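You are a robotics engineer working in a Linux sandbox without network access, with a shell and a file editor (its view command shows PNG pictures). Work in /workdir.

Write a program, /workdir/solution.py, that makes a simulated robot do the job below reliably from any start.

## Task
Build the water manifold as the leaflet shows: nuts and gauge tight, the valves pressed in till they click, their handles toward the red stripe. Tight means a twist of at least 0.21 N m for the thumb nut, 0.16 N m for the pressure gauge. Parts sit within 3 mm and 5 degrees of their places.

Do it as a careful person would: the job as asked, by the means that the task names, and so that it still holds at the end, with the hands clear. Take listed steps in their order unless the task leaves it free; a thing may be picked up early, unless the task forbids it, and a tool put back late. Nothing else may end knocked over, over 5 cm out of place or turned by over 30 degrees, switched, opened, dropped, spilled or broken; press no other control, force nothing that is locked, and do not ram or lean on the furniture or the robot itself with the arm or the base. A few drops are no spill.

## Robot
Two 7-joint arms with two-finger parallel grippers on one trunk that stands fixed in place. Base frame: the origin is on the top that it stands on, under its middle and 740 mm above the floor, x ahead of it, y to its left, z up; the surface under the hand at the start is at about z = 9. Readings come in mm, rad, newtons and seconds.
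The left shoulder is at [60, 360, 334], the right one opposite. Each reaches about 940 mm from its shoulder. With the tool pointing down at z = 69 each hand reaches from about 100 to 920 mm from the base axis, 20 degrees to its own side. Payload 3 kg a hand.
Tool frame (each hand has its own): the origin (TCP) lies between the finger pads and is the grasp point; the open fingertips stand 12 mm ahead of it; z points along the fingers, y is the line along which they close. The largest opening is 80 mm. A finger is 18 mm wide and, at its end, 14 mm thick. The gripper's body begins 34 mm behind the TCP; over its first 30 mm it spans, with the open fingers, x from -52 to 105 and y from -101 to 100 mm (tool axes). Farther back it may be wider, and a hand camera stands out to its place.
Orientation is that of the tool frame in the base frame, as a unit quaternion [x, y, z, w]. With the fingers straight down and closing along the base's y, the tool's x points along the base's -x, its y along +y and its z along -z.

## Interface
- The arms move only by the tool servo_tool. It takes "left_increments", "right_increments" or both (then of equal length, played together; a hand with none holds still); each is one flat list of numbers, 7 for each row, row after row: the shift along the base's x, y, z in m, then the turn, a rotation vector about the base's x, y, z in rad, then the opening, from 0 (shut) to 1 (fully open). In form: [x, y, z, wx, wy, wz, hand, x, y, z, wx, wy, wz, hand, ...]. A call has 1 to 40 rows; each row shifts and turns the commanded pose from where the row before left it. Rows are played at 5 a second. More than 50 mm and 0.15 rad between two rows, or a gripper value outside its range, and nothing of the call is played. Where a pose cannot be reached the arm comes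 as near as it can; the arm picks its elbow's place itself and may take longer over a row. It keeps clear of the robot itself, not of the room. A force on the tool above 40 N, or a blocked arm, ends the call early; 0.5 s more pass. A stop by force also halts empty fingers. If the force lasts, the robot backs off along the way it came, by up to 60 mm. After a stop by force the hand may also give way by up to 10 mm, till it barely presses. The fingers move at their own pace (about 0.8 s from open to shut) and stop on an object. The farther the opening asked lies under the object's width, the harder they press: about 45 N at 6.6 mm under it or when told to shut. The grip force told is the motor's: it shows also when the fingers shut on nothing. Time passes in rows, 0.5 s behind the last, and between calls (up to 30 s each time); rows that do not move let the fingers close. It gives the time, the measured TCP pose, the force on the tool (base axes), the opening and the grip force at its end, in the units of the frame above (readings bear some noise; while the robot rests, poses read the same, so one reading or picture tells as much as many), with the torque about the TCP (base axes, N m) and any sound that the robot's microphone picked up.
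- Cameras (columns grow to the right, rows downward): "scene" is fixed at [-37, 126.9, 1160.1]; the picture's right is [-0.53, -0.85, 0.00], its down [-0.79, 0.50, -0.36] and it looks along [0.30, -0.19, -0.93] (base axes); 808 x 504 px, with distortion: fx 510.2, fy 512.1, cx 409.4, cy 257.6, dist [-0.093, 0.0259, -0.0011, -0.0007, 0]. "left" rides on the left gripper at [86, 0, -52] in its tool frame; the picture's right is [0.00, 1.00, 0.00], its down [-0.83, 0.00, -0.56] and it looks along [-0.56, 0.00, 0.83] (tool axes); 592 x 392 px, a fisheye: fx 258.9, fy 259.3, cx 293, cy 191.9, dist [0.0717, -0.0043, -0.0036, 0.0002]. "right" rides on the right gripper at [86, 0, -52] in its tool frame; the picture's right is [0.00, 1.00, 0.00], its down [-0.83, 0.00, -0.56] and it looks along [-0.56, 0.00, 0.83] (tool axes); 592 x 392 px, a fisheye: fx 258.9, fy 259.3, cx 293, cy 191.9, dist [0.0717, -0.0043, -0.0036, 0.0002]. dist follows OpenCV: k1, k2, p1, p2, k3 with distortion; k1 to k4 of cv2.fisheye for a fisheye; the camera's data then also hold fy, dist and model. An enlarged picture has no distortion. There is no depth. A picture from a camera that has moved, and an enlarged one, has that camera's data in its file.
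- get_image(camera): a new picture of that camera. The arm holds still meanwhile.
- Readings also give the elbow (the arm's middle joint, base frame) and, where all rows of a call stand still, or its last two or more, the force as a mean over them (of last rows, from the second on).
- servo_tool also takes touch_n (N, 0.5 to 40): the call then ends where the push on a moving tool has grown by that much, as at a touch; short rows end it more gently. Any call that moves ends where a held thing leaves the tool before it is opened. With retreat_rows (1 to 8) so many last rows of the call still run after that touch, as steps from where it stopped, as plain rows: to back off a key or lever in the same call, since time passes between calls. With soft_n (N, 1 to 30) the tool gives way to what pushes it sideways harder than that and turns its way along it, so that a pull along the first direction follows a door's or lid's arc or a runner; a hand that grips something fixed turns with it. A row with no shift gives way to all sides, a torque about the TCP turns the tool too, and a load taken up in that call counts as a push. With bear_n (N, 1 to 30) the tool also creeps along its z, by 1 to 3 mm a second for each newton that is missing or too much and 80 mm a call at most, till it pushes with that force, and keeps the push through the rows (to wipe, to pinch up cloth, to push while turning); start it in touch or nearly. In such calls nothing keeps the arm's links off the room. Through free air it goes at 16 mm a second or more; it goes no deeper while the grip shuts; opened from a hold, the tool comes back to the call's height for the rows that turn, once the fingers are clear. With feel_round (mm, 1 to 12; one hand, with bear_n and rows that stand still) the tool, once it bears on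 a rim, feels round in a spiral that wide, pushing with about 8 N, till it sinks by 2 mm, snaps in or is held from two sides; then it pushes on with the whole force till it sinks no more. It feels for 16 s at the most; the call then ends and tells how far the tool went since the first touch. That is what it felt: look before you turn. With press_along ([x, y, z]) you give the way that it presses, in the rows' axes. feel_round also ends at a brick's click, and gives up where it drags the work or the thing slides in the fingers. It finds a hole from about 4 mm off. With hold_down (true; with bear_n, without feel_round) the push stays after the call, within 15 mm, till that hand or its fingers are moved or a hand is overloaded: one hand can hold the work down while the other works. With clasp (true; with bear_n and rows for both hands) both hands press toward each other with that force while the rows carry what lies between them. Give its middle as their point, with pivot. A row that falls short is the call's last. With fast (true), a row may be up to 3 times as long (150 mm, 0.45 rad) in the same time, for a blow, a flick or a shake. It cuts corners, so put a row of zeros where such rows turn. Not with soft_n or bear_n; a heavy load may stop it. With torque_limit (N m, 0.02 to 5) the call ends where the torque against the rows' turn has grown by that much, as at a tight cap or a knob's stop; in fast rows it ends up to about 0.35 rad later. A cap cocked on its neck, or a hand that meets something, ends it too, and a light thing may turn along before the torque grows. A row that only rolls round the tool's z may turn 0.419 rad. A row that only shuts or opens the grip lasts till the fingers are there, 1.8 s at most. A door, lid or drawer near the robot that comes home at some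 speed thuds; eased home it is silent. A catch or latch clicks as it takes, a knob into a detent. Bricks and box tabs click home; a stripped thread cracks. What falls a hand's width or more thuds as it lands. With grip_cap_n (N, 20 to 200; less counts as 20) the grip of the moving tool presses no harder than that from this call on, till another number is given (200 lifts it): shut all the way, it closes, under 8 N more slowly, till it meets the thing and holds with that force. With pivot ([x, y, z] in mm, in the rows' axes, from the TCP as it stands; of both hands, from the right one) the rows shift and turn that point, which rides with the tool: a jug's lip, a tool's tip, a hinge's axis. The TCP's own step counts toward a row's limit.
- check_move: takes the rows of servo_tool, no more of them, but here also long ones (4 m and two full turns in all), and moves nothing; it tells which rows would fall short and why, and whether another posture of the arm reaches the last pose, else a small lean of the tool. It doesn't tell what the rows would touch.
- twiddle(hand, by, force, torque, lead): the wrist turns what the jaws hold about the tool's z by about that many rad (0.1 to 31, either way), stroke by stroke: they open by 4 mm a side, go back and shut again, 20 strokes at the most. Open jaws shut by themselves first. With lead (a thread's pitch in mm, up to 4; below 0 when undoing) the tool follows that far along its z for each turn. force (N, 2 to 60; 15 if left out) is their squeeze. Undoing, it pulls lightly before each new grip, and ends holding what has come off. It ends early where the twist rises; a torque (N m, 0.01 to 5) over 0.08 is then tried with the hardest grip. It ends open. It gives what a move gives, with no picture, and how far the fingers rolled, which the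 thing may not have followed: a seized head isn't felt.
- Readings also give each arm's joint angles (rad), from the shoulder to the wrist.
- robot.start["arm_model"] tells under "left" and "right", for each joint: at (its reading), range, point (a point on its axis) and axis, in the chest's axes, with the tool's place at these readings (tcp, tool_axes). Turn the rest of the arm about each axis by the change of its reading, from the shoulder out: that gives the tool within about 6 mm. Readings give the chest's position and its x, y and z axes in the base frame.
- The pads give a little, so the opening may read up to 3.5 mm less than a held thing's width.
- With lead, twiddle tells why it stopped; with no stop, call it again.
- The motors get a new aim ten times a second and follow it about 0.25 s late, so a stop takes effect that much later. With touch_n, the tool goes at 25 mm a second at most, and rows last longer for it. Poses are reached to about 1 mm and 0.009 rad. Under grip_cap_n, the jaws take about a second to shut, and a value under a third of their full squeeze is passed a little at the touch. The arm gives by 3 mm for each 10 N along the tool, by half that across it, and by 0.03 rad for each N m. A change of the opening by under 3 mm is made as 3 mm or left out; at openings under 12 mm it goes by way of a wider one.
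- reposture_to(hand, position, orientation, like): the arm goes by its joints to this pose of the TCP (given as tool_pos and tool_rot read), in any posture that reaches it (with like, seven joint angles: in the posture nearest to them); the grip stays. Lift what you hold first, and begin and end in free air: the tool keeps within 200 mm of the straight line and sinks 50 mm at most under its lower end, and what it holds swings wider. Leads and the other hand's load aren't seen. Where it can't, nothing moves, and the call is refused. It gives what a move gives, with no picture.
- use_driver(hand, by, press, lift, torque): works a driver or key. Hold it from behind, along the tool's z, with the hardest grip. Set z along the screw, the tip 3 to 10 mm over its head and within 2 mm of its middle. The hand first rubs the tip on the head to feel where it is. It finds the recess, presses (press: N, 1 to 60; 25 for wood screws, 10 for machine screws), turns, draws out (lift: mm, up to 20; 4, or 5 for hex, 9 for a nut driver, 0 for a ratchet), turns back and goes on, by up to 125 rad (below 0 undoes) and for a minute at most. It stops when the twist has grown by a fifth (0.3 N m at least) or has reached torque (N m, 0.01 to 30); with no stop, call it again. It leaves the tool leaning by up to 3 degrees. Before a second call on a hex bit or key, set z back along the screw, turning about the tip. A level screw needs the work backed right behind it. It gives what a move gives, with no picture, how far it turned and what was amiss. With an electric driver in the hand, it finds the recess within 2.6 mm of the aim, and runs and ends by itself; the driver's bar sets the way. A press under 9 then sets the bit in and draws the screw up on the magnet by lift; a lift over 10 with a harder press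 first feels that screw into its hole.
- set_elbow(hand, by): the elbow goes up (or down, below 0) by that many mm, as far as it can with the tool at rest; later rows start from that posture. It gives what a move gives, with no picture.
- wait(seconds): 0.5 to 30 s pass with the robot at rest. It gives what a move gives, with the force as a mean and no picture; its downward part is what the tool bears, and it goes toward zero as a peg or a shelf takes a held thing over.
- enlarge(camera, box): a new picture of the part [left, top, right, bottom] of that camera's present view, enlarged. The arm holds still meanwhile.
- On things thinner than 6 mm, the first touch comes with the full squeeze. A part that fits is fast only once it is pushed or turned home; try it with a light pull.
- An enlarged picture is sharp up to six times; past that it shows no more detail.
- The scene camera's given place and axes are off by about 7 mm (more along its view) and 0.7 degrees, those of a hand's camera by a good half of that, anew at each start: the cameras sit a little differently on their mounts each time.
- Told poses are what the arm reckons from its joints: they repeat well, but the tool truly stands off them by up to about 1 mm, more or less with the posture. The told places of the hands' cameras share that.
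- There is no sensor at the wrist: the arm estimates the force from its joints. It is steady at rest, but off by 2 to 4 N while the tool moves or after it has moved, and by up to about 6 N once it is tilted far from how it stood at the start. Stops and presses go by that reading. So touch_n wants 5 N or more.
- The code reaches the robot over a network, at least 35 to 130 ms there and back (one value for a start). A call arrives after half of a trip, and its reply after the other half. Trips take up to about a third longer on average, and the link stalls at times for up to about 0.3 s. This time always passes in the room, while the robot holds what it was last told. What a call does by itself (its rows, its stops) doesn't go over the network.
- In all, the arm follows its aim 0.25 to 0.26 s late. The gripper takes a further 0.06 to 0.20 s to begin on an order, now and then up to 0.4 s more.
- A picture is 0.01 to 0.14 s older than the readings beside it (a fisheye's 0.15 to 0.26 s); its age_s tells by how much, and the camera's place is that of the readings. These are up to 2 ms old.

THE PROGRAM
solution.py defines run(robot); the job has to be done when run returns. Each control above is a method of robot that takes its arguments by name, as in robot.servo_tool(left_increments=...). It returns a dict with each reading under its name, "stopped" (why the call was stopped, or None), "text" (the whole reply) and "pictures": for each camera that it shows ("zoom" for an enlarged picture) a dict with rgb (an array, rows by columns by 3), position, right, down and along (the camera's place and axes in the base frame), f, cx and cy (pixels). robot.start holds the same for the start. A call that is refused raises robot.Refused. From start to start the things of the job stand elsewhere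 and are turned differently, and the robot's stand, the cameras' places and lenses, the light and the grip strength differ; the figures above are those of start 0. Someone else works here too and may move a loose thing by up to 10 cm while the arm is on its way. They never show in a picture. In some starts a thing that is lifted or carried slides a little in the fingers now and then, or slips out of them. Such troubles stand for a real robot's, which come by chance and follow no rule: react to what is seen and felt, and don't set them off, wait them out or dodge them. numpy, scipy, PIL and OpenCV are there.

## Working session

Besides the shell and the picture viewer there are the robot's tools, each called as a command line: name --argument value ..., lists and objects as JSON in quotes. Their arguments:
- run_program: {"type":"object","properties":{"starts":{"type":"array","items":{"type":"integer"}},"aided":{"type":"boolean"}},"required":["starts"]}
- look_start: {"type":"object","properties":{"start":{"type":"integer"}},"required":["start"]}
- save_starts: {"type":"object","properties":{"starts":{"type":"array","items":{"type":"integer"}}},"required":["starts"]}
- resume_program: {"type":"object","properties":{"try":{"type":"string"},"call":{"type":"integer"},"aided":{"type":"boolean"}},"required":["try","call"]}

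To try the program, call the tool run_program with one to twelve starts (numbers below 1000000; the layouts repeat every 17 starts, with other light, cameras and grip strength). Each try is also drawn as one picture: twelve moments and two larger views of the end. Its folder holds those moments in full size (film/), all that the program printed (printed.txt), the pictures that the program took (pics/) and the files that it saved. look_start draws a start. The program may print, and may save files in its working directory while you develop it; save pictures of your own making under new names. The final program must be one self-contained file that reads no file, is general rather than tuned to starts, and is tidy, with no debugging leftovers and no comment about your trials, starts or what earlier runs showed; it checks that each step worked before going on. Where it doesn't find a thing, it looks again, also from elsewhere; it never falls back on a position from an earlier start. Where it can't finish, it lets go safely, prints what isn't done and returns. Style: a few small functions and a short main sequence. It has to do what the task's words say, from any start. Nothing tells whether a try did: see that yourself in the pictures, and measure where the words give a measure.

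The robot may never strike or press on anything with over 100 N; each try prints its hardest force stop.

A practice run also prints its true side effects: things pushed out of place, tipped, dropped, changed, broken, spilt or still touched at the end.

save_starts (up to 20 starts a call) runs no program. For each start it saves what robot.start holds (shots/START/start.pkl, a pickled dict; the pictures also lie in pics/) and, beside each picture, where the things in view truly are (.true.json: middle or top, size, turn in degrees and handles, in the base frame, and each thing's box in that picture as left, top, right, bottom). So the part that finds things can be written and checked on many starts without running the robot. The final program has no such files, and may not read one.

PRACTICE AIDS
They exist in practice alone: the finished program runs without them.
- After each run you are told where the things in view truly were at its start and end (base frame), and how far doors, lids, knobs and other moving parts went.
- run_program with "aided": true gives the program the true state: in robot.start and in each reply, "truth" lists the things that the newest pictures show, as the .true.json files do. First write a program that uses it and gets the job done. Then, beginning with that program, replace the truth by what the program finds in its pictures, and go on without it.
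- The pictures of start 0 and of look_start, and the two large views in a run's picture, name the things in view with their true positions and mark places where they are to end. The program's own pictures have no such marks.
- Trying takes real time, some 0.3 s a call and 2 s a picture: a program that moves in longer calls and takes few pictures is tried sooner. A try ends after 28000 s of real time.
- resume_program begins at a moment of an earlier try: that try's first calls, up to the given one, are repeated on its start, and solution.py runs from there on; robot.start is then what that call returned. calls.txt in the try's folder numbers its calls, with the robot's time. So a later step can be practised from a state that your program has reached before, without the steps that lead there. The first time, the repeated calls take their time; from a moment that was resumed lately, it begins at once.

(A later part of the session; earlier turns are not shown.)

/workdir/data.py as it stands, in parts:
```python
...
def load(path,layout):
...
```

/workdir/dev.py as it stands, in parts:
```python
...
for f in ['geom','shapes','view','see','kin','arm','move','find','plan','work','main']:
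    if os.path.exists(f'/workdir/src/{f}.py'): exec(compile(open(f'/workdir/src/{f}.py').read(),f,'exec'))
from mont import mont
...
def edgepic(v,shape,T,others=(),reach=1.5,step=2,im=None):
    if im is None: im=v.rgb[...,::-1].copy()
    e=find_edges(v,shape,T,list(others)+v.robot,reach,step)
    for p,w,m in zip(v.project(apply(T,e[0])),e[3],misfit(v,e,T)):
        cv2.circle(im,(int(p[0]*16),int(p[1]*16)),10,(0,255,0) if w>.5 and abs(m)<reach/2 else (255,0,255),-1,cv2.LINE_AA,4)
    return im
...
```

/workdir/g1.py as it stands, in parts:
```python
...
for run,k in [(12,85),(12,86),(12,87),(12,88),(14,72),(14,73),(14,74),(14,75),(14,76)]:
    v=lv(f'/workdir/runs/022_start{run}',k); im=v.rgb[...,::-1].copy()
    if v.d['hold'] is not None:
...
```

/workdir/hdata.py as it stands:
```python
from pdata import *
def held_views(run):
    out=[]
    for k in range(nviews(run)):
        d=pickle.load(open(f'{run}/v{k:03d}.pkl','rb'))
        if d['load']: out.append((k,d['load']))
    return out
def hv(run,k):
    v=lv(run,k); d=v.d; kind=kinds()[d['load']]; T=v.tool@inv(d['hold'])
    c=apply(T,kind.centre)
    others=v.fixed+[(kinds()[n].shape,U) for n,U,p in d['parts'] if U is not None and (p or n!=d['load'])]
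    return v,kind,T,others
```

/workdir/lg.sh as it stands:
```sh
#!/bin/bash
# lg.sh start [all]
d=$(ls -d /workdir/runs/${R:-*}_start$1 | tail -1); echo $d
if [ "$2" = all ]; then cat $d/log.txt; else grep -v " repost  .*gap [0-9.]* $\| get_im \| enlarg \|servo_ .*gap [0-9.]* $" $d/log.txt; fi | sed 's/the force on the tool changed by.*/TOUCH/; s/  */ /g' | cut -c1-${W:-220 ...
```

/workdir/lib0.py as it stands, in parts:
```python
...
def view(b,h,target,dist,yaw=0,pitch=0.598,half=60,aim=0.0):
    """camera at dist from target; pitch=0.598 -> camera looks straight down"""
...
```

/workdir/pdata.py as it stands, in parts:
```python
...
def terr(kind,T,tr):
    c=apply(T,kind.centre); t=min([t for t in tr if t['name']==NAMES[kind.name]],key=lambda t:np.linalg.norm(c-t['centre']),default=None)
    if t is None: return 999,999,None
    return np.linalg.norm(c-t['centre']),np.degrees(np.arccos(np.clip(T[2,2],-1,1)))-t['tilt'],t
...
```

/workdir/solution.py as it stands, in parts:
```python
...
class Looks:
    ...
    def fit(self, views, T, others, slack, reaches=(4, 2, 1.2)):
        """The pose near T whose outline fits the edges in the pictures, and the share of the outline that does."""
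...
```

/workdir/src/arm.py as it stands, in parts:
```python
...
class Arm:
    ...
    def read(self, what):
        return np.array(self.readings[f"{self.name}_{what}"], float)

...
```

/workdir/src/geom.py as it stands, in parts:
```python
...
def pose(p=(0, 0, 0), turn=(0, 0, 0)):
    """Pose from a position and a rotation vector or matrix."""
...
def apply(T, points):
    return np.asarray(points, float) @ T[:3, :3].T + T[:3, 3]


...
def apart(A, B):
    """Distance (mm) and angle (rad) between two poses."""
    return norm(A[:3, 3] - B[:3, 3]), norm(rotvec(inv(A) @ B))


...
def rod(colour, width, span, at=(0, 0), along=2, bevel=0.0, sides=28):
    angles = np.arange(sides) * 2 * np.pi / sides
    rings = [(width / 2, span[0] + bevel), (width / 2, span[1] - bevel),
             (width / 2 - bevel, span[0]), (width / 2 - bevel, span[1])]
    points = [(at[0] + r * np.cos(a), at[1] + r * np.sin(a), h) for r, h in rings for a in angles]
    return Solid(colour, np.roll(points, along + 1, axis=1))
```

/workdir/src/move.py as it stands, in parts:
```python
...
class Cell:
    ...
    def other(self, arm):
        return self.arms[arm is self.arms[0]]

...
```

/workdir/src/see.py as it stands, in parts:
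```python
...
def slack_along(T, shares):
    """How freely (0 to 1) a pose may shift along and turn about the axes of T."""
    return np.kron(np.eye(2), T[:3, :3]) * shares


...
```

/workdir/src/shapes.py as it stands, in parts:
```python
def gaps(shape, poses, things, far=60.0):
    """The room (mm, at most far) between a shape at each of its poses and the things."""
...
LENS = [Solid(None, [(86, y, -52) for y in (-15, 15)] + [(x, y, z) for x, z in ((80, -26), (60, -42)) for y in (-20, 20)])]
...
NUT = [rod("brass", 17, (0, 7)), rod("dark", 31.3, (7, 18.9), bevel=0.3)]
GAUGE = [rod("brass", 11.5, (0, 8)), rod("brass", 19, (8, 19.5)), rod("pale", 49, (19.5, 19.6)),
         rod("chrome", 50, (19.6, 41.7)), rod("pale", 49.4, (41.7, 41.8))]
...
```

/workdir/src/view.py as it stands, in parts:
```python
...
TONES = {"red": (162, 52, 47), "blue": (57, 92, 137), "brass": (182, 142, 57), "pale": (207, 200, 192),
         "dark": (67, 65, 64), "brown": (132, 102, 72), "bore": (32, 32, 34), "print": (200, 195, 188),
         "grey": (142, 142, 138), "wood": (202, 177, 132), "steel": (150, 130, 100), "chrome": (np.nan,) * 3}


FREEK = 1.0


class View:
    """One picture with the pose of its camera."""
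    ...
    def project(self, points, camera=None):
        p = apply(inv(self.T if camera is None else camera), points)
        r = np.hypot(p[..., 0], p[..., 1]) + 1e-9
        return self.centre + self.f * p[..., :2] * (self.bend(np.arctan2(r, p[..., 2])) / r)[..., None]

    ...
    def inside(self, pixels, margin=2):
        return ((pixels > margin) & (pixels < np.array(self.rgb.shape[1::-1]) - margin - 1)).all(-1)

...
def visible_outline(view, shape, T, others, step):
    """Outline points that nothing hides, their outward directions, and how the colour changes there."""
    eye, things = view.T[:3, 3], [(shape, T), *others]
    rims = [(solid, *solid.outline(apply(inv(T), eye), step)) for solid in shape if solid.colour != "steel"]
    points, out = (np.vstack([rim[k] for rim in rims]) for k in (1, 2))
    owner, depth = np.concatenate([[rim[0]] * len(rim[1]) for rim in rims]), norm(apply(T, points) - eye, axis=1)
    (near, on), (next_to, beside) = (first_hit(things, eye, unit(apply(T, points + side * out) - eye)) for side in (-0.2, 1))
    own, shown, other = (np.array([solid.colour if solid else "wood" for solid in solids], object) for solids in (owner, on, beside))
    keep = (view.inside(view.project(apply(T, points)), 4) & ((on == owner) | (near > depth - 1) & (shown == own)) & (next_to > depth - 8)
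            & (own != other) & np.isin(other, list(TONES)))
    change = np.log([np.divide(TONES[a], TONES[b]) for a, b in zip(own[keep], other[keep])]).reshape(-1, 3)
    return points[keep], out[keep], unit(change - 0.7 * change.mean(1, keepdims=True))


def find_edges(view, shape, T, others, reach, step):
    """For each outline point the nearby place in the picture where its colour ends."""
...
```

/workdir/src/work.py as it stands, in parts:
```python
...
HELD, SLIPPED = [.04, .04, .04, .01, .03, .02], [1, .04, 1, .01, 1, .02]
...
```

View /tmp/a.png

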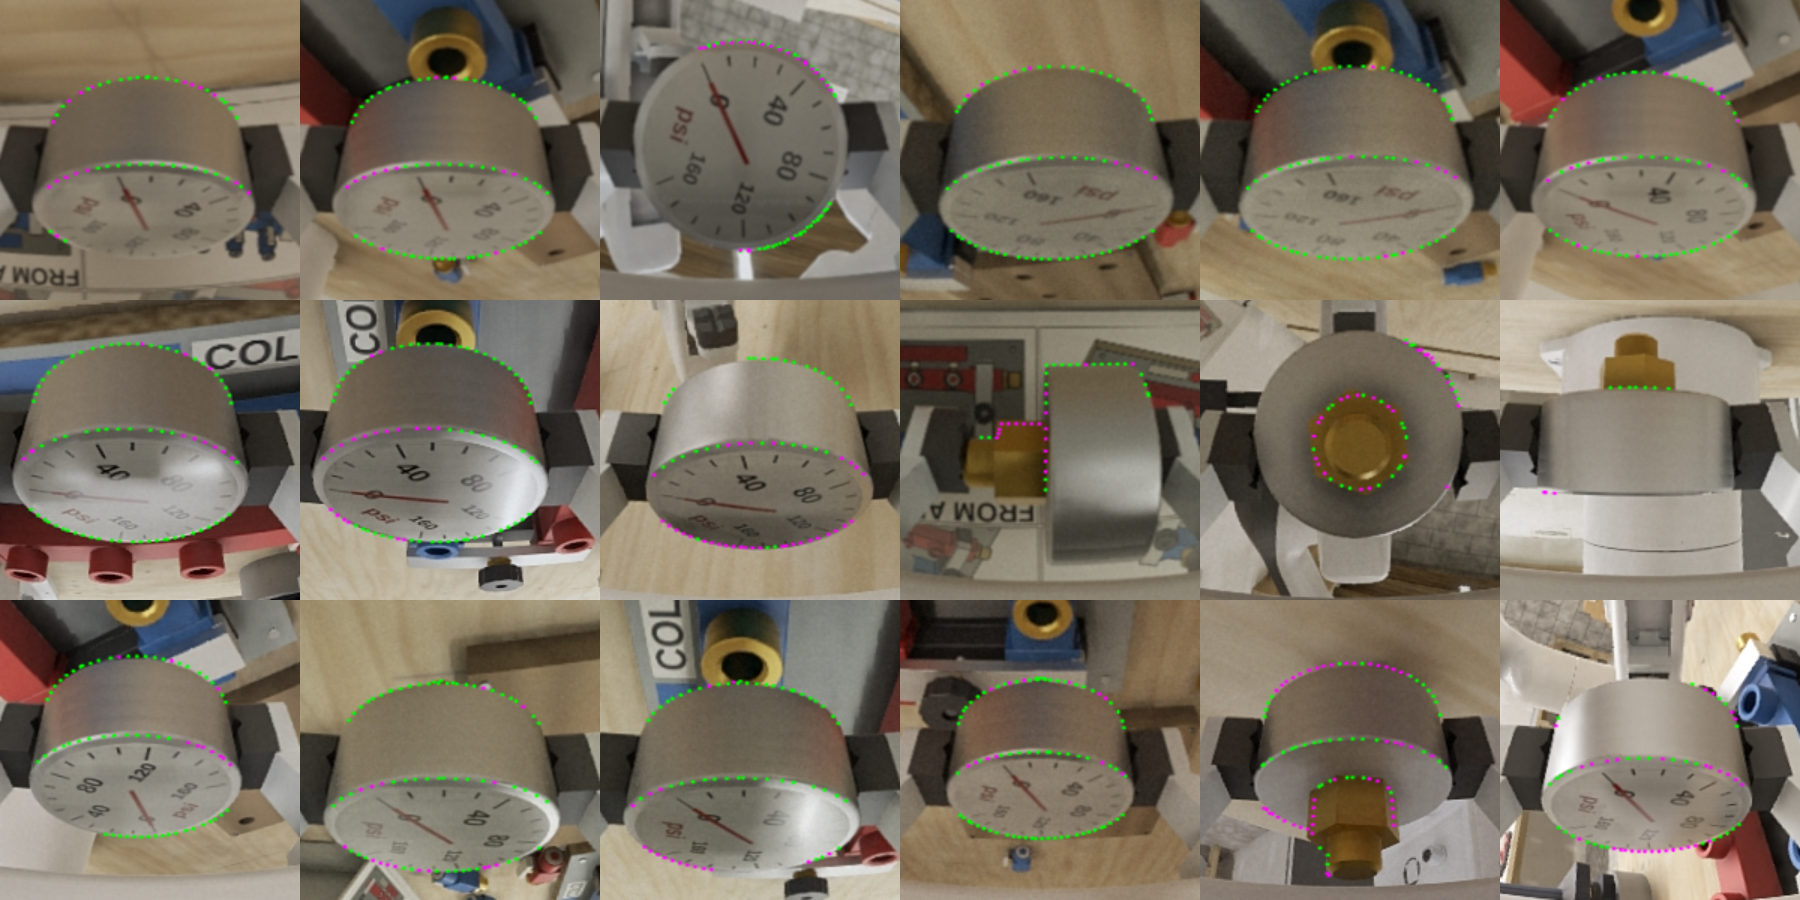

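```bash
cd /workdir && python3 - <<'EOF'
def sub(f,a,b,n=1):
    s=open(f'src/{f}.py').read(); assert s.count(a)>=1,(f,a); open(f'src/{f}.py','w').write(s.replace(a,b) if n==0 else s.replace(a,b,n))
sub('shapes','rod("brass", 19, (8, 19.5))','rod("brass", 20, (8, 19.5))')
sub('view',''', "chrome": (np.nan,) * 3}''','}')
sub('view','FREEK = 1.0\n\n\n','')
sub('view','FREEK * ','')
sub('view','''    own, shown, other = (np.array([solid.colour if solid else "wood" for solid in solids], object) for solids in (owner, on, beside))
    keep = (view.inside(view.project(apply(T, points)), 4) & ((on == owner) | (near > depth - 1) & (shown == own)) & (next_to > depth - 8)
            & (own != other) & np.isin(other, list(TONES)))
    change = np.log([np.divide(TONES[a], TONES[b]) for a, b in zip(own[keep], other[keep])]).reshape(-1, 3)
''','''    own, shown, other = (np.array([solid and solid.colour or "" for solid in solids]) for solids in (owner, on, beside))
    keep = (view.inside(view.project(apply(T, points)), 4) & ((on == owner) | (near > depth - 1) & (shown == own))
            & (next_to > depth + np.where(other == "", 25, -8)) & (own != other))
    change = np.subtract(*(np.log([TONES.get(c, (np.nan,) * 3) for c in colours[keep]]).reshape(-1, 3) for colours in (own, other)))
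''')
sub('view','and how the colour changes there."""','and how the colour changes there (nan: unknown)."""')
EOF
cat > h3.py <<'EOF'
from hdata import *
import time,collections
C=[c for c in pickle.load(open('holds.pkl','rb')) if c['e']<2.5 and abs(c['dt'])<2.5 and '022' in c['run']]
def multi(kind,views,tool,hold,things):
    starts=[tool@pose((x,0,z),Y*tip)@inv(hold) for x in (-9,0,9) for z in (-4,5,14) for tip in (-.45,-.22,0,.22,.45)]
    sl=slack_along(tool,SLIPPED)
    rough=sorted((kind.fit(views,T,things,sl,(8,3)) for T in starts),key=lambda f:-f[1])[:4]
    return max((kind.fit(views,T,things,sl,(3,2,1.2)) for T,_ in rough),key=lambda f:f[1])
def one(job):
    i,c=job; rng=np.random.default_rng(i); t0=time.time()
    v,kind,T,others=hv(c['run'],c['k']); views=[v]+([lv(c['run'],c['second'])] if c['second'] else [])
    if gaps(LENS,v.d['hold'],[(kind.shape,np.eye(4))])[0]<0: return None
    U,q=kind.fit(views,T,others,slack_along(v.tool,HELD),(5,3,2,1.2)); r=dict(name=c['name'],run=c['run'],k=c['k'],nv=len(views),q=q,e=terr(kind,U,[c['t']])[:2])
    if q<0.62 or i%4==0:
        s=rng.uniform(-1,1,3)*(9,9,.4)+(0,5,0)
        if i%8==0: s*=0.3
        hold=v.d['hold']@pose((s[0],0,s[1]),Y*s[2])
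        r['s']=s; r['q0']=kind.fit(views,v.tool@inv(hold),others,slack_along(v.tool,HELD),(5,3,2,1.2))[1]
        W,qw=multi(kind,views,v.tool,hold,others); r['qw']=qw; r['ew']=apart(pose(apply(W,kind.centre),W[:3,:3]),pose(apply(U,kind.centre),U[:3,:3])); r['t']=time.time()-t0
    return r
if __name__=='__main__':
    import multiprocessing as mp
    with mp.Pool(2) as P: R=[r for r in P.map(one,list(enumerate(C)),4) if r]
    pickle.dump(R,open('/tmp/h3.pkl','wb'))
    for n in ('bar','strap','nut','gauge','valve'):
        for nv in (1,2):
            q=[r['q'] for r in R if n in r['name'] and r['nv']==nv]
            if q: print(n,nv,len(q),np.percentile(q,[0,5,25,50,75]))
    for r in R:
        if 's' in r and (r['q']<.62 or r['ew'][0]>2 or r['ew'][1]>.04 or r['q0']>.5): print(r['run'][9:],r['k'],r['name'],r['nv'],'q %.2f'%r['q'],r['s'],'q0 %.2f qw %.2f e %.1f %.1f t %.0f'%(r['q0'],r['qw'],r['ew'][0],np.degrees(r['ew'][1]),r['t']))
    print(sum('s' in r for r in R))
EOF
export OMP_NUM_THREADS=1 OPENBLAS_NUM_THREADS=1; time python3 h3.py
```

```text
bar 1 62 [0.4  0.52 0.78 0.83 0.88]
bar 2 1 [0.87 0.87 0.87 0.87 0.87]
strap 1 56 [0.36 0.52 0.82 0.88 0.93]
strap 2 1 [0.8 0.8 0.8 0.8 0.8]
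nut 1 56 [0.63 0.75 0.85 0.88 0.91]
gauge 1 24 [0.47 0.58 0.74 0.78 0.86]
gauge 2 2 [0.57 0.58 0.62 0.68 0.73]
valve 1 168 [0.46 0.6  0.68 0.74 0.8 ]
valve 2 45 [0.57 0.7  0.78 0.82 0.87]
start0 65 nut 1 q 0.83 [ 0.36  1.13 -0.1 ] q0 0.61 qw 0.88 e 1.1 1.2 t 2
start0 86 blue valve 1 q 0.90 [-0.92  0.99  0.02] q0 0.75 qw 0.92 e 8.0 21.8 t 2
start0 101 blue valve 1 q 0.73 [-1.83  1.89 -0.03] q0 0.51 qw 0.76 e 0.5 0.1 t 3
start0 111 blue valve 1 q 0.62 [-5.75  3.17  0.32] q0 0.36 qw 0.64 e 0.3 0.1 t 2
start0 123 red valve 1 q 0.61 [ 8.17  9.82 -0.3 ] q0 0.13 qw 0.70 e 0.7 0.3 t 2
start0 162 red valve 1 q 0.62 [-0.61  2.02  0.  ] q0 0.52 qw 0.79 e 2.7 0.7 t 2
start1 52 red bar 1 q 0.40 [ 1.58 10.87 -0.31] q0 0.00 qw 0.70 e 0.8 3.6 t 2
start12 40 strap 1 q 0.82 [ 1.82 -1.16 -0.06] q0 0.55 qw 0.91 e 1.0 0.2 t 2
start12 61 nut 1 q 0.83 [ 1.28 -1.1  -0.11] q0 0.48 qw 0.88 e 1.8 2.7 t 2
start12 70 nut 1 q 0.91 [ 4.18 12.2   0.2 ] q0 0.01 qw 0.95 e 2.3 3.1 t 2
start13 20 blue bar 1 q 0.51 [-8.2   4.49 -0.03] q0 0.32 qw 0.71 e 2.4 1.8 t 2
start13 21 blue bar 1 q 0.46 [ 2.08 -0.84  0.09] q0 0.42 qw 0.66 e 2.4 2.0 t 2
start13 22 blue bar 1 q 0.45 [ 1.27 10.1  -0.26] q0 0.00 qw 0.81 e 2.3 2.4 t 2
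start13 28 red bar 1 q 0.86 [-1.59  2.6   0.05] q0 0.67 qw 0.86 e 0.4 0.1 t 2
start13 36 strap 1 q 0.56 [-3.9  12.38  0.26] q0 0.06 qw 0.57 e 0.7 0.1 t 2
start13 44 strap 1 q 0.36 [ 8.74  5.78 -0.03] q0 0.13 qw 0.38 e 4.5 4.5 t 1
start13 70 nut 1 q 0.90 [ 1.83  2.54 -0.07] q0 0.11 qw 0.94 e 2.1 1.4 t 2
start13 92 blue valve 1 q 0.82 [-2.07  3.36  0.07] q0 0.55 qw 0.85 e 1.2 0.8 t 2
start13 111 blue valve 1 q 0.91 [-5.9  11.78  0.37] q0 0.01 qw 1.00 e 7.3 19.8 t 2
start13 129 red valve 1 q 0.61 [ 5.13 10.15  0.38] q0 0.12 qw 0.75 e 0.5 1.1 t 2
start13 140 red valve 1 q 0.68 [ 0.86  1.35 -0.02] q0 0.65 qw 0.71 e 0.5 0.9 t 2
start14 75 gauge 1 q 0.47 [-4.26 11.52 -0.08] q0 0.11 qw 0.67 e 6.3 2.4 t 2
start14 135 blue valve 1 q 0.46 [ 5.52 -3.51  0.05] q0 0.25 qw 0.66 e 4.1 1.5 t 2
start14 143 blue valve 1 q 0.82 [-7.69  2.4  -0.11] q0 0.03 qw 1.00 e 7.6 21.3 t 2
start14 148 blue valve 1 q 0.58 [-1.24 -0.99  0.08] q0 0.39 qw 0.67 e 1.6 0.2 t 2
start14 157 blue valve 1 q 0.60 [-7.16  9.66  0.03] q0 0.35 qw 0.64 e 1.6 0.4 t 2
start14 158 blue valve 1 q 0.61 [-5.94 12.62  0.07] q0 0.39 qw 0.71 e 1.4 1.0 t 2
start14 159 blue valve 1 q 0.55 [-7.77  5.11 -0.18] q0 0.38 qw 0.69 e 1.6 0.5 t 2
start14 187 red valve 1 q 0.78 [-2.6   1.95  0.09] q0 0.30 qw 1.00 e 9.5 26.4 t 2
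start14 190 red valve 1 q 0.60 [0.85 7.43 0.3 ] q0 0.26 qw 0.65 e 1.1 0.6 t 2
start14 191 red valve 1 q 0.57 [-4.42  2.3   0.  ] q0 0.56 qw 0.65 e 1.3 0.2 t 2
start14 192 red valve 1 q 0.62 [-7.27  8.95  0.27] q0 0.51 qw 0.64 e 1.0 0.1 t 2
start2 90 blue valve 1 q 0.84 [ 1.31  1.31 -0.01] q0 0.80 qw 1.00 e 6.0 17.1 t 2
start2 115 blue valve 1 q 0.67 [0.22 0.17 0.03] q0 0.55 qw 0.76 e 0.8 0.5 t 2
start2 134 red valve 1 q 0.78 [0.43 2.41 0.01] q0 0.26 qw 1.00 e 4.6 12.6 t 2
start2 149 red valve 1 q 0.72 [ 0.86 -1.12 -0.06] q0 0.60 qw 0.85 e 1.1 2.2 t 2
start6 68 gauge 1 q 0.76 [-0.65  1.37 -0.04] q0 0.62 qw 0.83 e 0.2 0.3 t 2
start6 90 blue valve 1 q 0.82 [-0.36  0.72  0.04] q0 0.53 qw 0.92 e 7.7 21.1 t 2
start6 136 red valve 2 q 0.57 [ 3.46 11.17 -0.16] q0 0.26 qw 0.66 e 0.7 1.4 t 4
start6 137 red valve 1 q 0.58 [2.64 5.66 0.11] q0 0.15 qw 0.59 e 1.1 2.2 t 2
start6 140 red valve 1 q 0.66 [ 0.89  1.48 -0.05] q0 0.59 qw 0.76 e 2.6 1.5 t 2
start7 53 nut 1 q 0.86 [0.27 0.75 0.01] q0 0.82 qw 0.89 e 1.7 2.8 t 2
start7 76 blue valve 1 q 0.89 [ 1.69  2.58 -0.07] q0 0.17 qw 1.00 e 6.6 19.6 t 2
start7 79 blue valve 1 q 0.60 [-3.44  4.57 -0.18] q0 0.41 qw 0.69 e 1.2 0.5 t 2
start7 98 blue valve 1 q 0.53 [ 8.71 12.62  0.26] q0 0.00 qw 1.00 e 7.3 20.0 t 2
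start7 114 red valve 1 q 0.56 [-3.73 12.25  0.34] q0 0.53 qw 0.67 e 2.4 2.0 t 2
start7 120 red valve 1 q 0.86 [5.91 6.13 0.22] q0 0.06 qw 1.00 e 6.9 20.2 t 2
start7 139 red valve 1 q 0.60 [-2.55  6.32  0.24] q0 0.55 qw 0.70 e 1.5 1.3 t 2
start8 36 strap 1 q 0.57 [-3.98  3.17  0.1 ] q0 0.18 qw 0.54 e 1.5 0.3 t 2
start8 66 nut 1 q 0.86 [-0.94  2.01  0.02] q0 0.65 qw 0.89 e 1.4 2.3 t 2
start8 74 gauge 2 q 0.57 [ 5.95 10.76 -0.31] q0 0.18 qw 0.60 e 0.3 0.9 t 4
start8 75 gauge 1 q 0.58 [-3.12 11.86 -0.06] q0 0.13 qw 0.63 e 18.4 13.4 t 2
start8 79 gauge 1 q 0.58 [ 3.61  7.62 -0.25] q0 0.14 qw 0.78 e 17.7 12.0 t 2
start8 109 blue valve 1 q 0.82 [-0.27  4.    0.03] q0 0.00 qw 1.00 e 5.1 14.9 t 2
start8 134 red valve 1 q 0.66 [-2.12 -0.2   0.24] q0 0.48 qw 1.00 e 8.7 25.2 t 2
start9 44 strap 1 q 0.41 [-2.69  1.44 -0.06] q0 0.00 qw 0.57 e 25.8 1.0 t 1
start9 45 strap 1 q 0.39 [8.15 3.75 0.25] q0 0.44 qw 0.59 e 19.1 22.6 t 2
start9 71 nut 1 q 0.87 [ 1.32  0.17 -0.05] q0 0.62 qw 0.88 e 0.3 2.1 t 2
126
real	2m41.547s
user	5m17.108s
sys	0m0.719s
```

```bash
cd /workdir && cat > h4.py <<'EOF'
from h3 import *
ims=[]
for run,k in [(0,86),(13,111),(7,98),(8,75),(9,44),(13,44),(13,21),(14,159)]:
    v,kind,T,others=hv(f'runs/022_start{run}',k)
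    U,q=kind.fit([v],T,others,slack_along(v.tool,HELD),(5,3,2,1.2))
    W,qw=multi(kind,[v],v.tool,v.d['hold'],others)
    st=min(kind.step/3,3)
    print(run,k,q,qw,[len(find_edges(v,kind.shape,A,others+v.robot,1.2,st)[0]) for A in (U,W)])
    ims.append(np.vstack([edgepic(v,kind.shape,A,others,1.2,st)[100:392,100:490] for A in (U,W)]))
cv2.imwrite('/tmp/a.png',np.vstack([np.hstack(ims[i:i+4]) for i in (0,4)]))
EOF
export OMP_NUM_THREADS=1 OPENBLAS_NUM_THREADS=1; time python3 h4.py
```

```text
0 86 0.9 0.9583333333333334 [60, 24]
13 111 0.9148936170212766 0.9574468085106383 [48, 47]
7 98 0.5333333333333333 1.0 [44, 44]
8 75 0.5752551603532533 0.6272993182716099 [115, 113]
9 44 0.41110616796082294 0.6766733168714454 [43, 49]
13 44 0.3632369216496431 0.4073094546219672 [80, 92]
13 21 0.4569098924279076 0.6432272966249422 [42, 47]
14 159 0.5517776080841095 0.7055578755921436 [174, 173]
real	0m19.963s
user	0m19.443s
sys	0m0.232s
```

View /tmp/a.png

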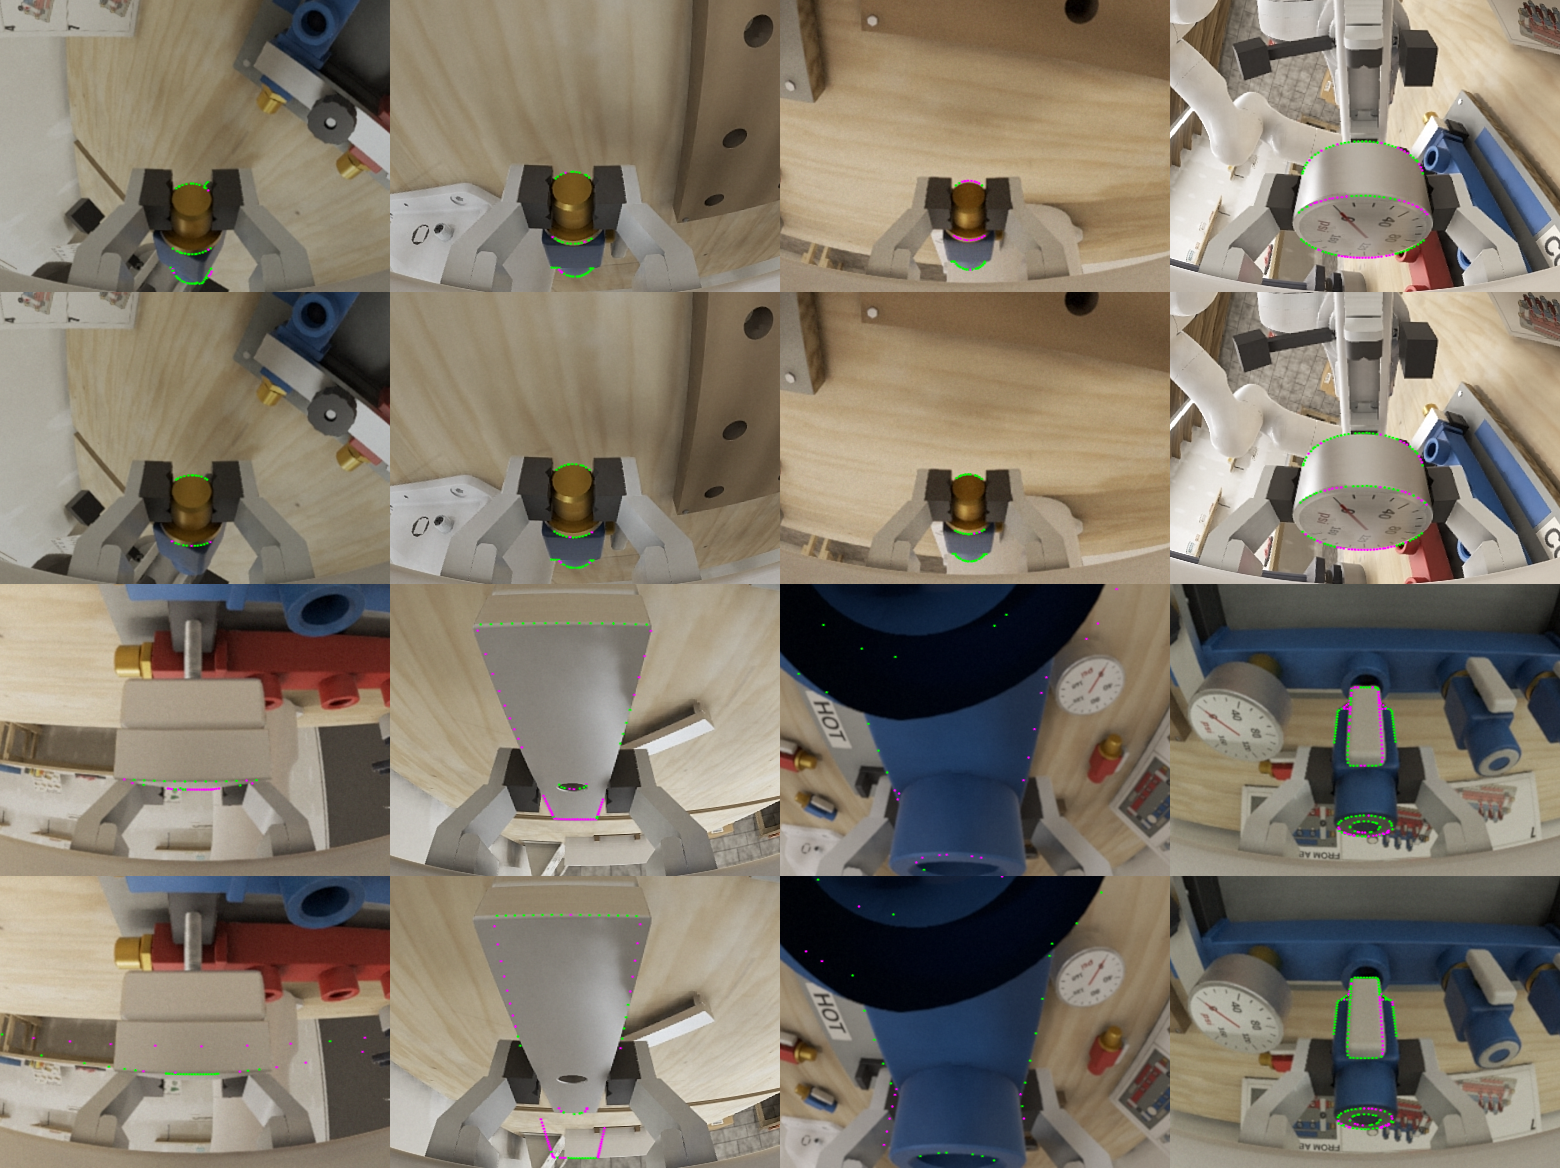

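```bash
cd /workdir && for s in 0 2 6 7 8 13; do echo "== $s"; grep -h "END" runs/022_start$s/log.txt | grep -v leaflet | sed 's/  # END //; s/  */ /g' | tr '\n' ';' | cut -c1-900; echo; grep -h "# sits" runs/022_start$s/log.txt | sed 's/  # sits //; s/  */ /g; s/ERR.*//' | tr '\n' ';' ; echo; done; grep -h -B1 "# sits" runs/022_start13/log.txt | head -0;  grep -h "# left" runs/022_start{0,2,6,7,8,13}/log.txt | grep -c feeling
```

```text
== 0
hot water manifold [-45. 12.4 49. ] -90.0 0;cold water manifold [45. 12.7 49. ] -90.0 0;clamp strap [ -0.4 134.6 55.1] 90.0 0;clamp strap [ 0.4 -135.4 55. ] -90.0 0;hot outlet valve [-49.9 -20.6 91. ] -90.0 0;hot outlet valve [-50.1 35.4 91. ] -90.0 1;hot outlet valve [-50.3 91.4 91.1] -90.0 0;cold outlet valve [39.9 35.7 91. ] -92.0 0;cold outlet valve [39.7 91.7 91. ] -90.0 0;cold outlet valve [ 39.1 -20.3 90. ] -90.0 0;thumb nut [ -0.4 134.6 73.1] -35.0 0;thumb nut [ 0.4 -135.4 73. ] 47.0 0;pressure gauge [ 45.3 -83.3 85. ] -110.0 0;

blue bar [-0.03 -0.54 0.04] [-0.01 -0.13 -0.2 ] q 0.69 ;red bar [ 0.48 -0.39 0.06] [ 0.16 -0.01 0.04] q 0.70 ;strap [-0.1 -0.38 -0.33] [ 0.14 0.33 -0.05] q 0.91 ;strap [ 0.12 -0.1 -0.2 ] [0.11 0.44 0.1 ] q 0.91 ;nut [-0.44 -1.05 0.19] [-0.02 -0.12 -0.21] q 0.74 ;nut [ 0.54 -0.67 -0.54] [ 0.03 0.12 -0.11] q 0.79 ;gauge [ 0.41 0.3 -0.19] [-0.25 0.21 -0.21] q 0.60 ;blue valve [0.46 0.16 0.39] [-0.2 -0.09 1.24] q 0.76 ;blue valve [ 1.18 -0.05 0.73] [-0.24 -0.1 -0.72] q 0.71 ;blue valve [ 0.21 -0.52 0.9 ] [-0.12 0.27 -0.67] q 0.71 ;red valve [-0.14 0.1 0.55] [-0.26 0.07 0.31] q 0.76 ;red valve [0.42 0.02 1.29] [-0.16 1.01 -0.3 ] q 0.68 ;red valve [-0.32 0.59 -0.06] [-0.18 0.12 -0.87] q 0.75 ;
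== 2
hot water manifold [-45.1 12. 49.5] -90.0 0;cold water manifold [45.9 12.8 49.5] -90.0 0;clamp strap [ 0.2 134.9 55.3] 91.0 0;clamp strap [ 0.6 -135.1 55.7] 90.0 0;hot outlet valve [-50.9 91. 91.4] -90.0 0;hot outlet valve [-50.2 -21. 91.6] -90.0 0;hot outlet valve [-51. 36. 91.5] -90.0 0;cold outlet valve [ 39.8 -20.2 90.6] -90.0 0;cold outlet valve [40.1 91.8 91.4] -91.0 0;cold outlet valve [40. 35.8 91.5] -90.0 0;thumb nut [ -0.4 -135.1 73.7] -135.0 0;thumb nut [ 0.2 134.9 73.3] 6.0 0;pressure gauge [ 45.7 -83.2 85.7] 31.0 0;

blue bar [ 1.45 -0.15 -0.13] [-0.06 -0.67 -0. ] q 0.63 ;red bar [ 1.05 0.58 -0.24] [-0.05 -0.59 -0.13] q 0.65 ;strap [ 0.15 -0.53 0.53] [ 0.45 -0.34 0.26] q 0.91 ;strap [ 0.95 -0.25 0.07] [ 0.13 -0.08 0.19] q 0.95 ;nut [ 0.44 -0.15 -0.72] [0.12 0.16 0.86] q 0.74 ;nut [-0.29 -0.33 -0.37] [ 0.03 -0.03 -0.66] q 0.79 ;gauge [-0.61 0.17 -0.62] [-0.25 0.32 -0.35] q 0.68 ;blue valve [-0.37 0.22 1.26] [-0.19 0.26 0.25] q 0.79 ;blue valve [-0.14 -0.13 0.68] [-0.35 0.3 -0.14] q 0.72 ;blue valve [0.3 0.33 0.13] [-0.15 -0.28 -0.29] q 0.68 ;red valve [-0.36 -0.82 0.66] [ 0.36 0.42 -0.69] q 0.73 ;red valve [-0.09 -0.86 0.71] [-0.2 0.28 0.05] q 0.76 ;red valve [ 0.11 -0.8 0.67] [ 0.12 -0. -0.56] q 0.74 ;
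== 6
hot water manifold [-45.3 12.4 49. ] -90.0 0;cold water manifold [44.7 13.5 49. ] -90.0 0;clamp strap [ -0.5 134.4 54.9] 90.0 0;clamp strap [ -0.1 -134.6 55. ] -90.0 0;hot outlet valve [-50.3 -19.6 91. ] -90.0 1;hot outlet valve [-51.4 35.4 91. ] -90.0 0;hot outlet valve [-51.4 92.4 90.9] -90.0 1;cold outlet valve [ 39.7 -18.5 91. ] -90.0 0;cold outlet valve [39.6 92.5 90.9] -90.0 0;cold outlet valve [39.6 36.5 91. ] -90.0 0;thumb nut [ -0.1 -134.6 73. ] -125.0 0;thumb nut [ -0.5 135.4 72.9] -66.0 0;pressure gauge [ 45.8 -82.5 85. ] 80.0 0;

blue bar [ 1.04 0.76 -0.11] [-0.09 -0.9 0.08] q 0.55 ;red bar [ 0.47 -1.18 0.57] [-0.44 -0.4 0.18] q 0.70 ;strap [-0.14 -0.35 -0.7 ] [ 0.34 -0. 0.12] q 0.90 ;strap [-0.27 -0.34 -1.25] [ 0.14 0.51 -0.07] q 0.64 ;nut [-0.19 0.07 -1.1 ] [ 0.03 -0.06 -0.13] q 0.82 ;nut [-0.06 0.12 -0.99] [ 0.09 -0.08 -0.09] q 0.76 ;gauge [ 1.51 0.17 -1.7 ] [-0.02 0.33 0.94] q 0.50 ;blue valve [ 0.02 0.35 -0.08] [ 0.19 -0.35 -1.22] q 0.76 ;blue valve [ 0.36 0.27 -0.13] [ 0.04 -0.29 -0.37] q 0.82 ;blue valve [-0.58 0.43 0.65] [0.2 0.41 0.4 ] q 0.75 ;red valve [0.19 0.18 0.42] [-0.73 0.32 -0.8 ] q 0.69 ;red valve [ 0.46 0.62 -0.32] [ 0.18 0.34 -0.31] q 0.68 ;red valve [ 0.62 0.74 -0.61] [-0.14 0.19 -0.71] q 0.74 ;
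== 7
hot water manifold [-45.8 13. 49.3] -90.0 0;cold water manifold [44.2 12.2 49.3] -90.0 0;clamp strap [ -1.5 -134.9 55.3] 90.0 0;clamp strap [ -1.2 134.1 55.3] 90.0 0;hot outlet valve [-52. 92. 91.3] -90.0 0;hot outlet valve [-50.9 36. 91.3] -90.0 0;hot outlet valve [-51.8 -21. 91.3] -90.0 1;cold outlet valve [ 38.2 -19.8 91.3] -90.0 0;cold outlet valve [39. 91.2 90.3] -90.0 0;cold outlet valve [38.1 35.2 90.3] -90.0 0;thumb nut [ -1.2 135.1 73.3] -78.0 0;thumb nut [ -0.5 -134.9 73.3] -68.0 0;pressure gauge [ 44.4 -83.8 85.3] -106.0 0;

blue bar [ 0.96 -0.99 -0.1 ] [ 0.13 -0.64 0.01] q 0.60 ;red bar [ 0.83 -0.38 -0.3 ] [ 0.13 -0.61 -0.03] q 0.56 ;strap [-0.58 -1.58 0.33] [-0.19 -0.25 0.44] q 0.88 ;strap [-1.02 -0.15 -0.35] [-0.4 -0.03 -0.02] q 0.93 ;nut [-0.55 -0.85 0. ] [-0.02 -0.07 -0.56] q 0.68 ;nut [-0.22 -0.7 -0.18] [-0.05 -0.02 -0.19] q 0.81 ;gauge [-1.26 0.87 -0.17] [-0.04 -0. -0.94] q 0.65 ;blue valve [-0.77 0.46 0.88] [-0.18 0.42 -1.18] q 0.77 ;blue valve [-0.32 -0.07 0.48] [-0.2 0.45 0.1 ] q 0.73 ;blue valve [-0.59 1.01 -0.52] [-0.22 -0.35 0.49] q 0.78 ;red valve [-1.31 -0.31 1.37] [-0. 0.35 -0.66] q 0.79 ;red valve [-0.38 0.58 -0.52] [-0.1 0.05 1.76] q 0.71 ;red valve [-1.12 -0.53 1.56] [ 0.05 0.34 -0.17] q 0.67 ;
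== 8
hot water manifold [-44.9 12.1 49.9] -90.0 0;cold water manifold [45.1 13.3 49.9] -90.0 0;clamp strap [ -1.1 135.2 55.7] -90.0 0;clamp strap [ 1.4 -134.8 56.1] -90.0 0;hot outlet valve [-50.9 36.1 91.8] -90.0 1;hot outlet valve [-51.1 91.1 91.7] -90.0 1;hot outlet valve [-49.8 -19.9 91.9] -90.0 2;cold outlet valve [38.9 92.3 90.8] -90.0 0;cold outlet valve [39.1 36.3 91.8] -90.0 0;cold outlet valve [ 39.2 -19.7 91.9] -90.0 0;thumb nut [ 0.4 -134.8 74.1] 28.0 0;thumb nut [ -0.1 135.2 73.7] -52.0 0;pressure gauge [ 45.3 -82.7 86. ] -88.0 0;

blue bar [ 0.46 -0.41 0.01] [ 0.08 -0.4 -0.24] q 0.64 ;red bar [-0.91 -0.5 -0.15] [-0.02 0.39 0.06] q 0.75 ;strap [-1.21 0.03 -0.76] [-0.18 0.26 0.14] q 0.91 ;strap [ 0.87 0.19 -0.5 ] [0.09 0.24 0.15] q 0.97 ;nut [-0.12 0.08 -1. ] [ 0.04 -0.01 -0.22] q 0.71 ;nut [ 0.32 -0.34 -0.56] [ 0.06 0.12 -0.05] q 0.76 ;gauge [-0.45 0.88 -0.25] [-0.34 0.32 0.51] q 0.71 ;blue valve [-0.49 0.75 0.35] [-0.17 0.33 -0.23] q 0.80 ;blue valve [-0.4 0.64 0.58] [0.07 0.15 0.12] q 0.78 ;blue valve [0.06 1.33 0.12] [-0.21 -0.33 0.75] q 0.81 ;red valve [0.4 0.4 0.33] [ 0.13 -0.11 -1.53] q 0.75 ;red valve [0.83 0.79 0.75] [-0.18 0.14 0.04] q 0.83 ;red valve [0.61 0.53 0.76] [-0.33 0.42 0.32] q 0.66 ;
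== 13
hot water manifold [-45.2 14.1 48.5] -90.0 0;cold water manifold [44.8 13. 48.5] -90.0 0;clamp strap [ -0. 136.1 54.6] 90.0 0;clamp strap [ 0.6 -135.9 54.4] 90.0 0;hot outlet valve [-51.1 93.1 90.5] -91.0 1;hot outlet valve [-51.3 -18.9 90.4] -90.0 0;hot outlet valve [-51.2 37.1 90.5] -90.0 1;cold outlet valve [39.9 92. 90.6] -87.0 0;cold outlet valve [ 38.7 -20. 89.5] -91.0 0;cold outlet valve [39.8 36. 90.5] -91.0 1;thumb nut [ -0.1 135. 72.6] -70.0 0;thumb nut [ -0.4 -135. 72.4] -102.0 0;pressure gauge [ 44.6 -83. 84.4] 130.0 0;

blue bar [0.1 0.29 0.27] [-0.08 -0.01 -0.19] q 0.74 ;red bar [ 0.82 1.3 -0.22] [ 0.26 -1.36 -0.2 ] q 0.62 ;strap [-0.17 1.3 -0.23] [0. 0.27 0.16] q 0.98 ;strap [ 0.8 -0.69 0.17] [ 0.16 0.15 -0.04] q 0.96 ;nut [ 0.22 -0.41 -0.51] [ 0.02 -0.01 0.07] q 0.75 ;nut [-0.19 -0.7 -0.66] [0.02 0.02 0.11] q 0.77 ;gauge [ 0.58 -0.01 -2.29] [0.09 0.19 0.12] q 0.57 ;blue valve [0.32 0.37 0.8 ] [-0.18 -0.05 2.14] q 0.84 ;blue valve [ 1.47 -0.42 0.98] [ 0.27 0.3 -0.36] q 0.74 ;blue valve [ 0.08 -0.45 0.05] [-0.17 0.31 -1.19] q 0.78 ;red valve [0.39 0.62 0.49] [-0.49 0.2 -0.88] q 0.62 ;red valve [0.15 0.25 1.21] [-0.4 0.27 0.83] q 0.73 ;red valve [0.8 0.29 0.58] [-0.3 0.29 1.43] q 0.76 ;
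28
```

```bash
cd /workdir && for s in 1 2 6 13; do W=190 R=022 ./lg.sh $s all | sed 's/reposture_to was refused: it found no way there; nothing moved//' | grep -v "^REFUSED\|repost\|get_im\|enlarg" > /tmp/l$s; echo "== $s"; grep -B8 "not where" /tmp/l$s; done
```

```text
== 1
 [375.54 -28.3 223.23]]
129 250s/583 L servo_ d=[0. 0. 0.] [416.2 -6.6 196.4] F [1.5 2.8 0.8] gap 42.0 
 # hold red bar [ 0. -0.09 -0.01] [ 0. 0.01 -0.04] q 0.31 ERR [-0.6 2.1 -4.5] tilt 113/142
 # slid? [-12. 0.03 9.21] [-0. 10.35 0.04] q 0.41 ERR [ 3.3 16.5 -6.6] tilt 124/142
 # taker sees [ 0.01 -0.01 -0. ] [ 0. 0. -0.03] q 0.00 ERR [-0.6 2.1 -4.5] tilt 113/142
140 279s/660 L servo_ {'touch_n': 8} d=[ -9.62 -37.72 5.86] [391.5 10.2 239. ] F [2.6 6.4 0.5] gap 42.0 
141 281s/663 L servo_ {'touch_n': 8} d=[ -5.86 -19.98 3.4 ] [388.1 -1. 242. ] F [2. 3.4 0.4] gap 42.0 stopped in row 5 (left hand): TOUCH
142 284s/666 L servo_ {'touch_n': 15} d=[12.4 48. -8.5] [400.5 48.2 232.3] F [1.3 2.8 0.3] gap 42.0 
 # TROUBLE the red bar was not where the fingers went
== 2
 # meet 29 [ 0. 8. 20.] [ 0. 0. -1.] [[ -0.03 -0.99 -0.11]
 [445.36 84.83 161.12]]
145 298s/727 R servo_ d=[0. 0. 0.] [ 452.3 -290.9 398.1] F [ 1.3 -0.7 0.9] gap 42.1 
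 # hold red bar [ 0.03 -0.1 -0.09] [ 0. 0.06 -0.02] q 0.53 ERR [ 0.9 19.9 -6.1] tilt 79/96
 # taker sees [ 0.02 0.01 -0.06] [ 0.05 -0.02 0.07] q 0.46 ERR [ 0.9 19.9 -6.1] tilt 79/96
153 318s/773 R servo_ {'touch_n': 8} d=[ 1.87 39.57 -7.73] [440.5 78.7 215.2] F [-1.2 -1.5 1.7] gap 42.1 
154 320s/775 R servo_ {'touch_n': 8} d=[ 0.88 19.89 -3.29] [441. 87.3 213.3] F [ 0. -1.3 2.2] gap 42.1 stopped in row 5 (right hand): TOUCH
155 322s/780 R servo_ {'touch_n': 15} d=[ -2.5 -47.9 10.1] [437.7 39.3 223.1] F [ 0.1 -1.1 3. ] gap 42.1 
 # TROUBLE the red bar was not where the fingers went
== 6
 # pick blue valve left 27 [0. 7.73 2.43] [ 0. -0.97 0.26] [ 0.13 0.23 -0.97]
334 979s/1639 L servo_ d=[0. 0. 0.] [307.1 359.9 622.6] F [ 1. -2.3 1.1] gap 27.3 
 # last look [0.29 1.52 0. ] [-0. 0. -0.47] q 0.86 ERR [0.5 2. 0.2] tilt 90/91
341 994s/1654 L servo_ {'touch_n': 8} d=[ 5.72 10.57 -38.37] [184.6 68.7 38.8] F [ 1.6 -2.5 1.5] gap 27.3 
342 995s/1656 L servo_ {'touch_n': 8} d=[ 2.57 4.37 -18.89] [187.4 72.9 20. ] F [ 2.9 -1.9 0.5] gap 27.3 
343 997s/1657 L servo_ d=[0. 0. 0.] [187.6 73.1 20.2] F [ 3. -2. 0.6] gap 23.4 
344 998s/1658 L servo_ d=[0. 0. 0.] [187.6 73.1 20.1] F [ 2.8 -2. 0.6] gap 27.4 
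345 1001s/1661 L servo_ {'touch_n': 15} d=[ -8.7 -15.1 57.5] [177.8 57.6 77.4] F [ 1.5 -1.7 -2. ] gap 27.4 
 # TROUBLE the blue valve was not where the fingers went
== 13
 # pick blue valve left 27 [0. 4. 4.5] [ 0. -1. 0.] [ 0. -0. -1.]
405 1159s/1997 L servo_ d=[0. 0. 0.] [ 188.4 -199.5 158.2] F [2.1 0. 0.7] gap 26.8 
 # last look [-0.05 -1.99 0.01] [-0. -0. 0.21] q 0.78 ERR [ 0.3 -2.7 0.2] tilt 90/91
412 1169s/2008 L servo_ {'touch_n': 8} d=[ -0.03 -1.92 -40.22] [ 171.2 -213.6 36. ] F [0.4 1.6 2. ] gap 26.8 
413 1171s/2009 L servo_ {'touch_n': 8} d=[ 0.17 -0.65 -19.82] [ 171.1 -215. 15.5] F [2.6 0.5 1. ] gap 26.8 
414 1172s/2011 L servo_ d=[0. 0. 0.] [ 171.3 -215. 15.4] F [2.4 1.1 0.4] gap 23.6 
415 1173s/2012 L servo_ d=[0. 0. 0.] [ 171.3 -214.9 15.3] F [2.2 1. 0.3] gap 26.6 
416 1176s/2015 L servo_ {'touch_n': 15} d=[ 0.1 2.6 61.1] [ 171.6 -212.3 77.5] F [ 3.2 1.2 -0.2] gap 26.6 
 # TROUBLE the blue valve was not where the fingers went
--
 # pick blue valve left 27 [0. 8. 4.5] [ 0. -1. 0.] [-0. 0. -1.]
524 1398s/2402 L servo_ d=[0. 0. 0.] [ 189.9 -200.2 158.2] F [-0.7 -1.2 -1.2] gap 26.5 
 # last look [-0. -1.7 0.01] [-0. 0. 0.26] q 0.79 ERR [ 0.1 -2. 0.1] tilt 90/91
530 1405s/2410 L servo_ {'touch_n': 8} d=[ 0.24 -2.02 -39.77] [ 171.3 -214.7 39.4] F [-0.1 -0.7 1.2] gap 26.5 
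531 1407s/2411 L servo_ {'touch_n': 8} d=[ 0.13 0.19 -19.27] [ 171.6 -215.3 20.5] F [ 1. -0.4 0.9] gap 26.5 
532 1408s/2413 L servo_ d=[0. 0. 0.] [ 171.7 -215.2 20.5] F [ 1. -0.8 0.7] gap 23.8 
533 1409s/2415 L servo_ d=[0. 0. 0.] [ 171.6 -215.2 20.5] F [ 0.8 -0.7 0.8] gap 26.6 
534 1412s/2418 L servo_ {'touch_n': 15} d=[-0.4 2.7 59.4] [ 171.4 -212.9 81.2] F [ 0.6 -0.1 -1.5] gap 26.6 
 # TROUBLE the blue valve was not where the fingers went
```

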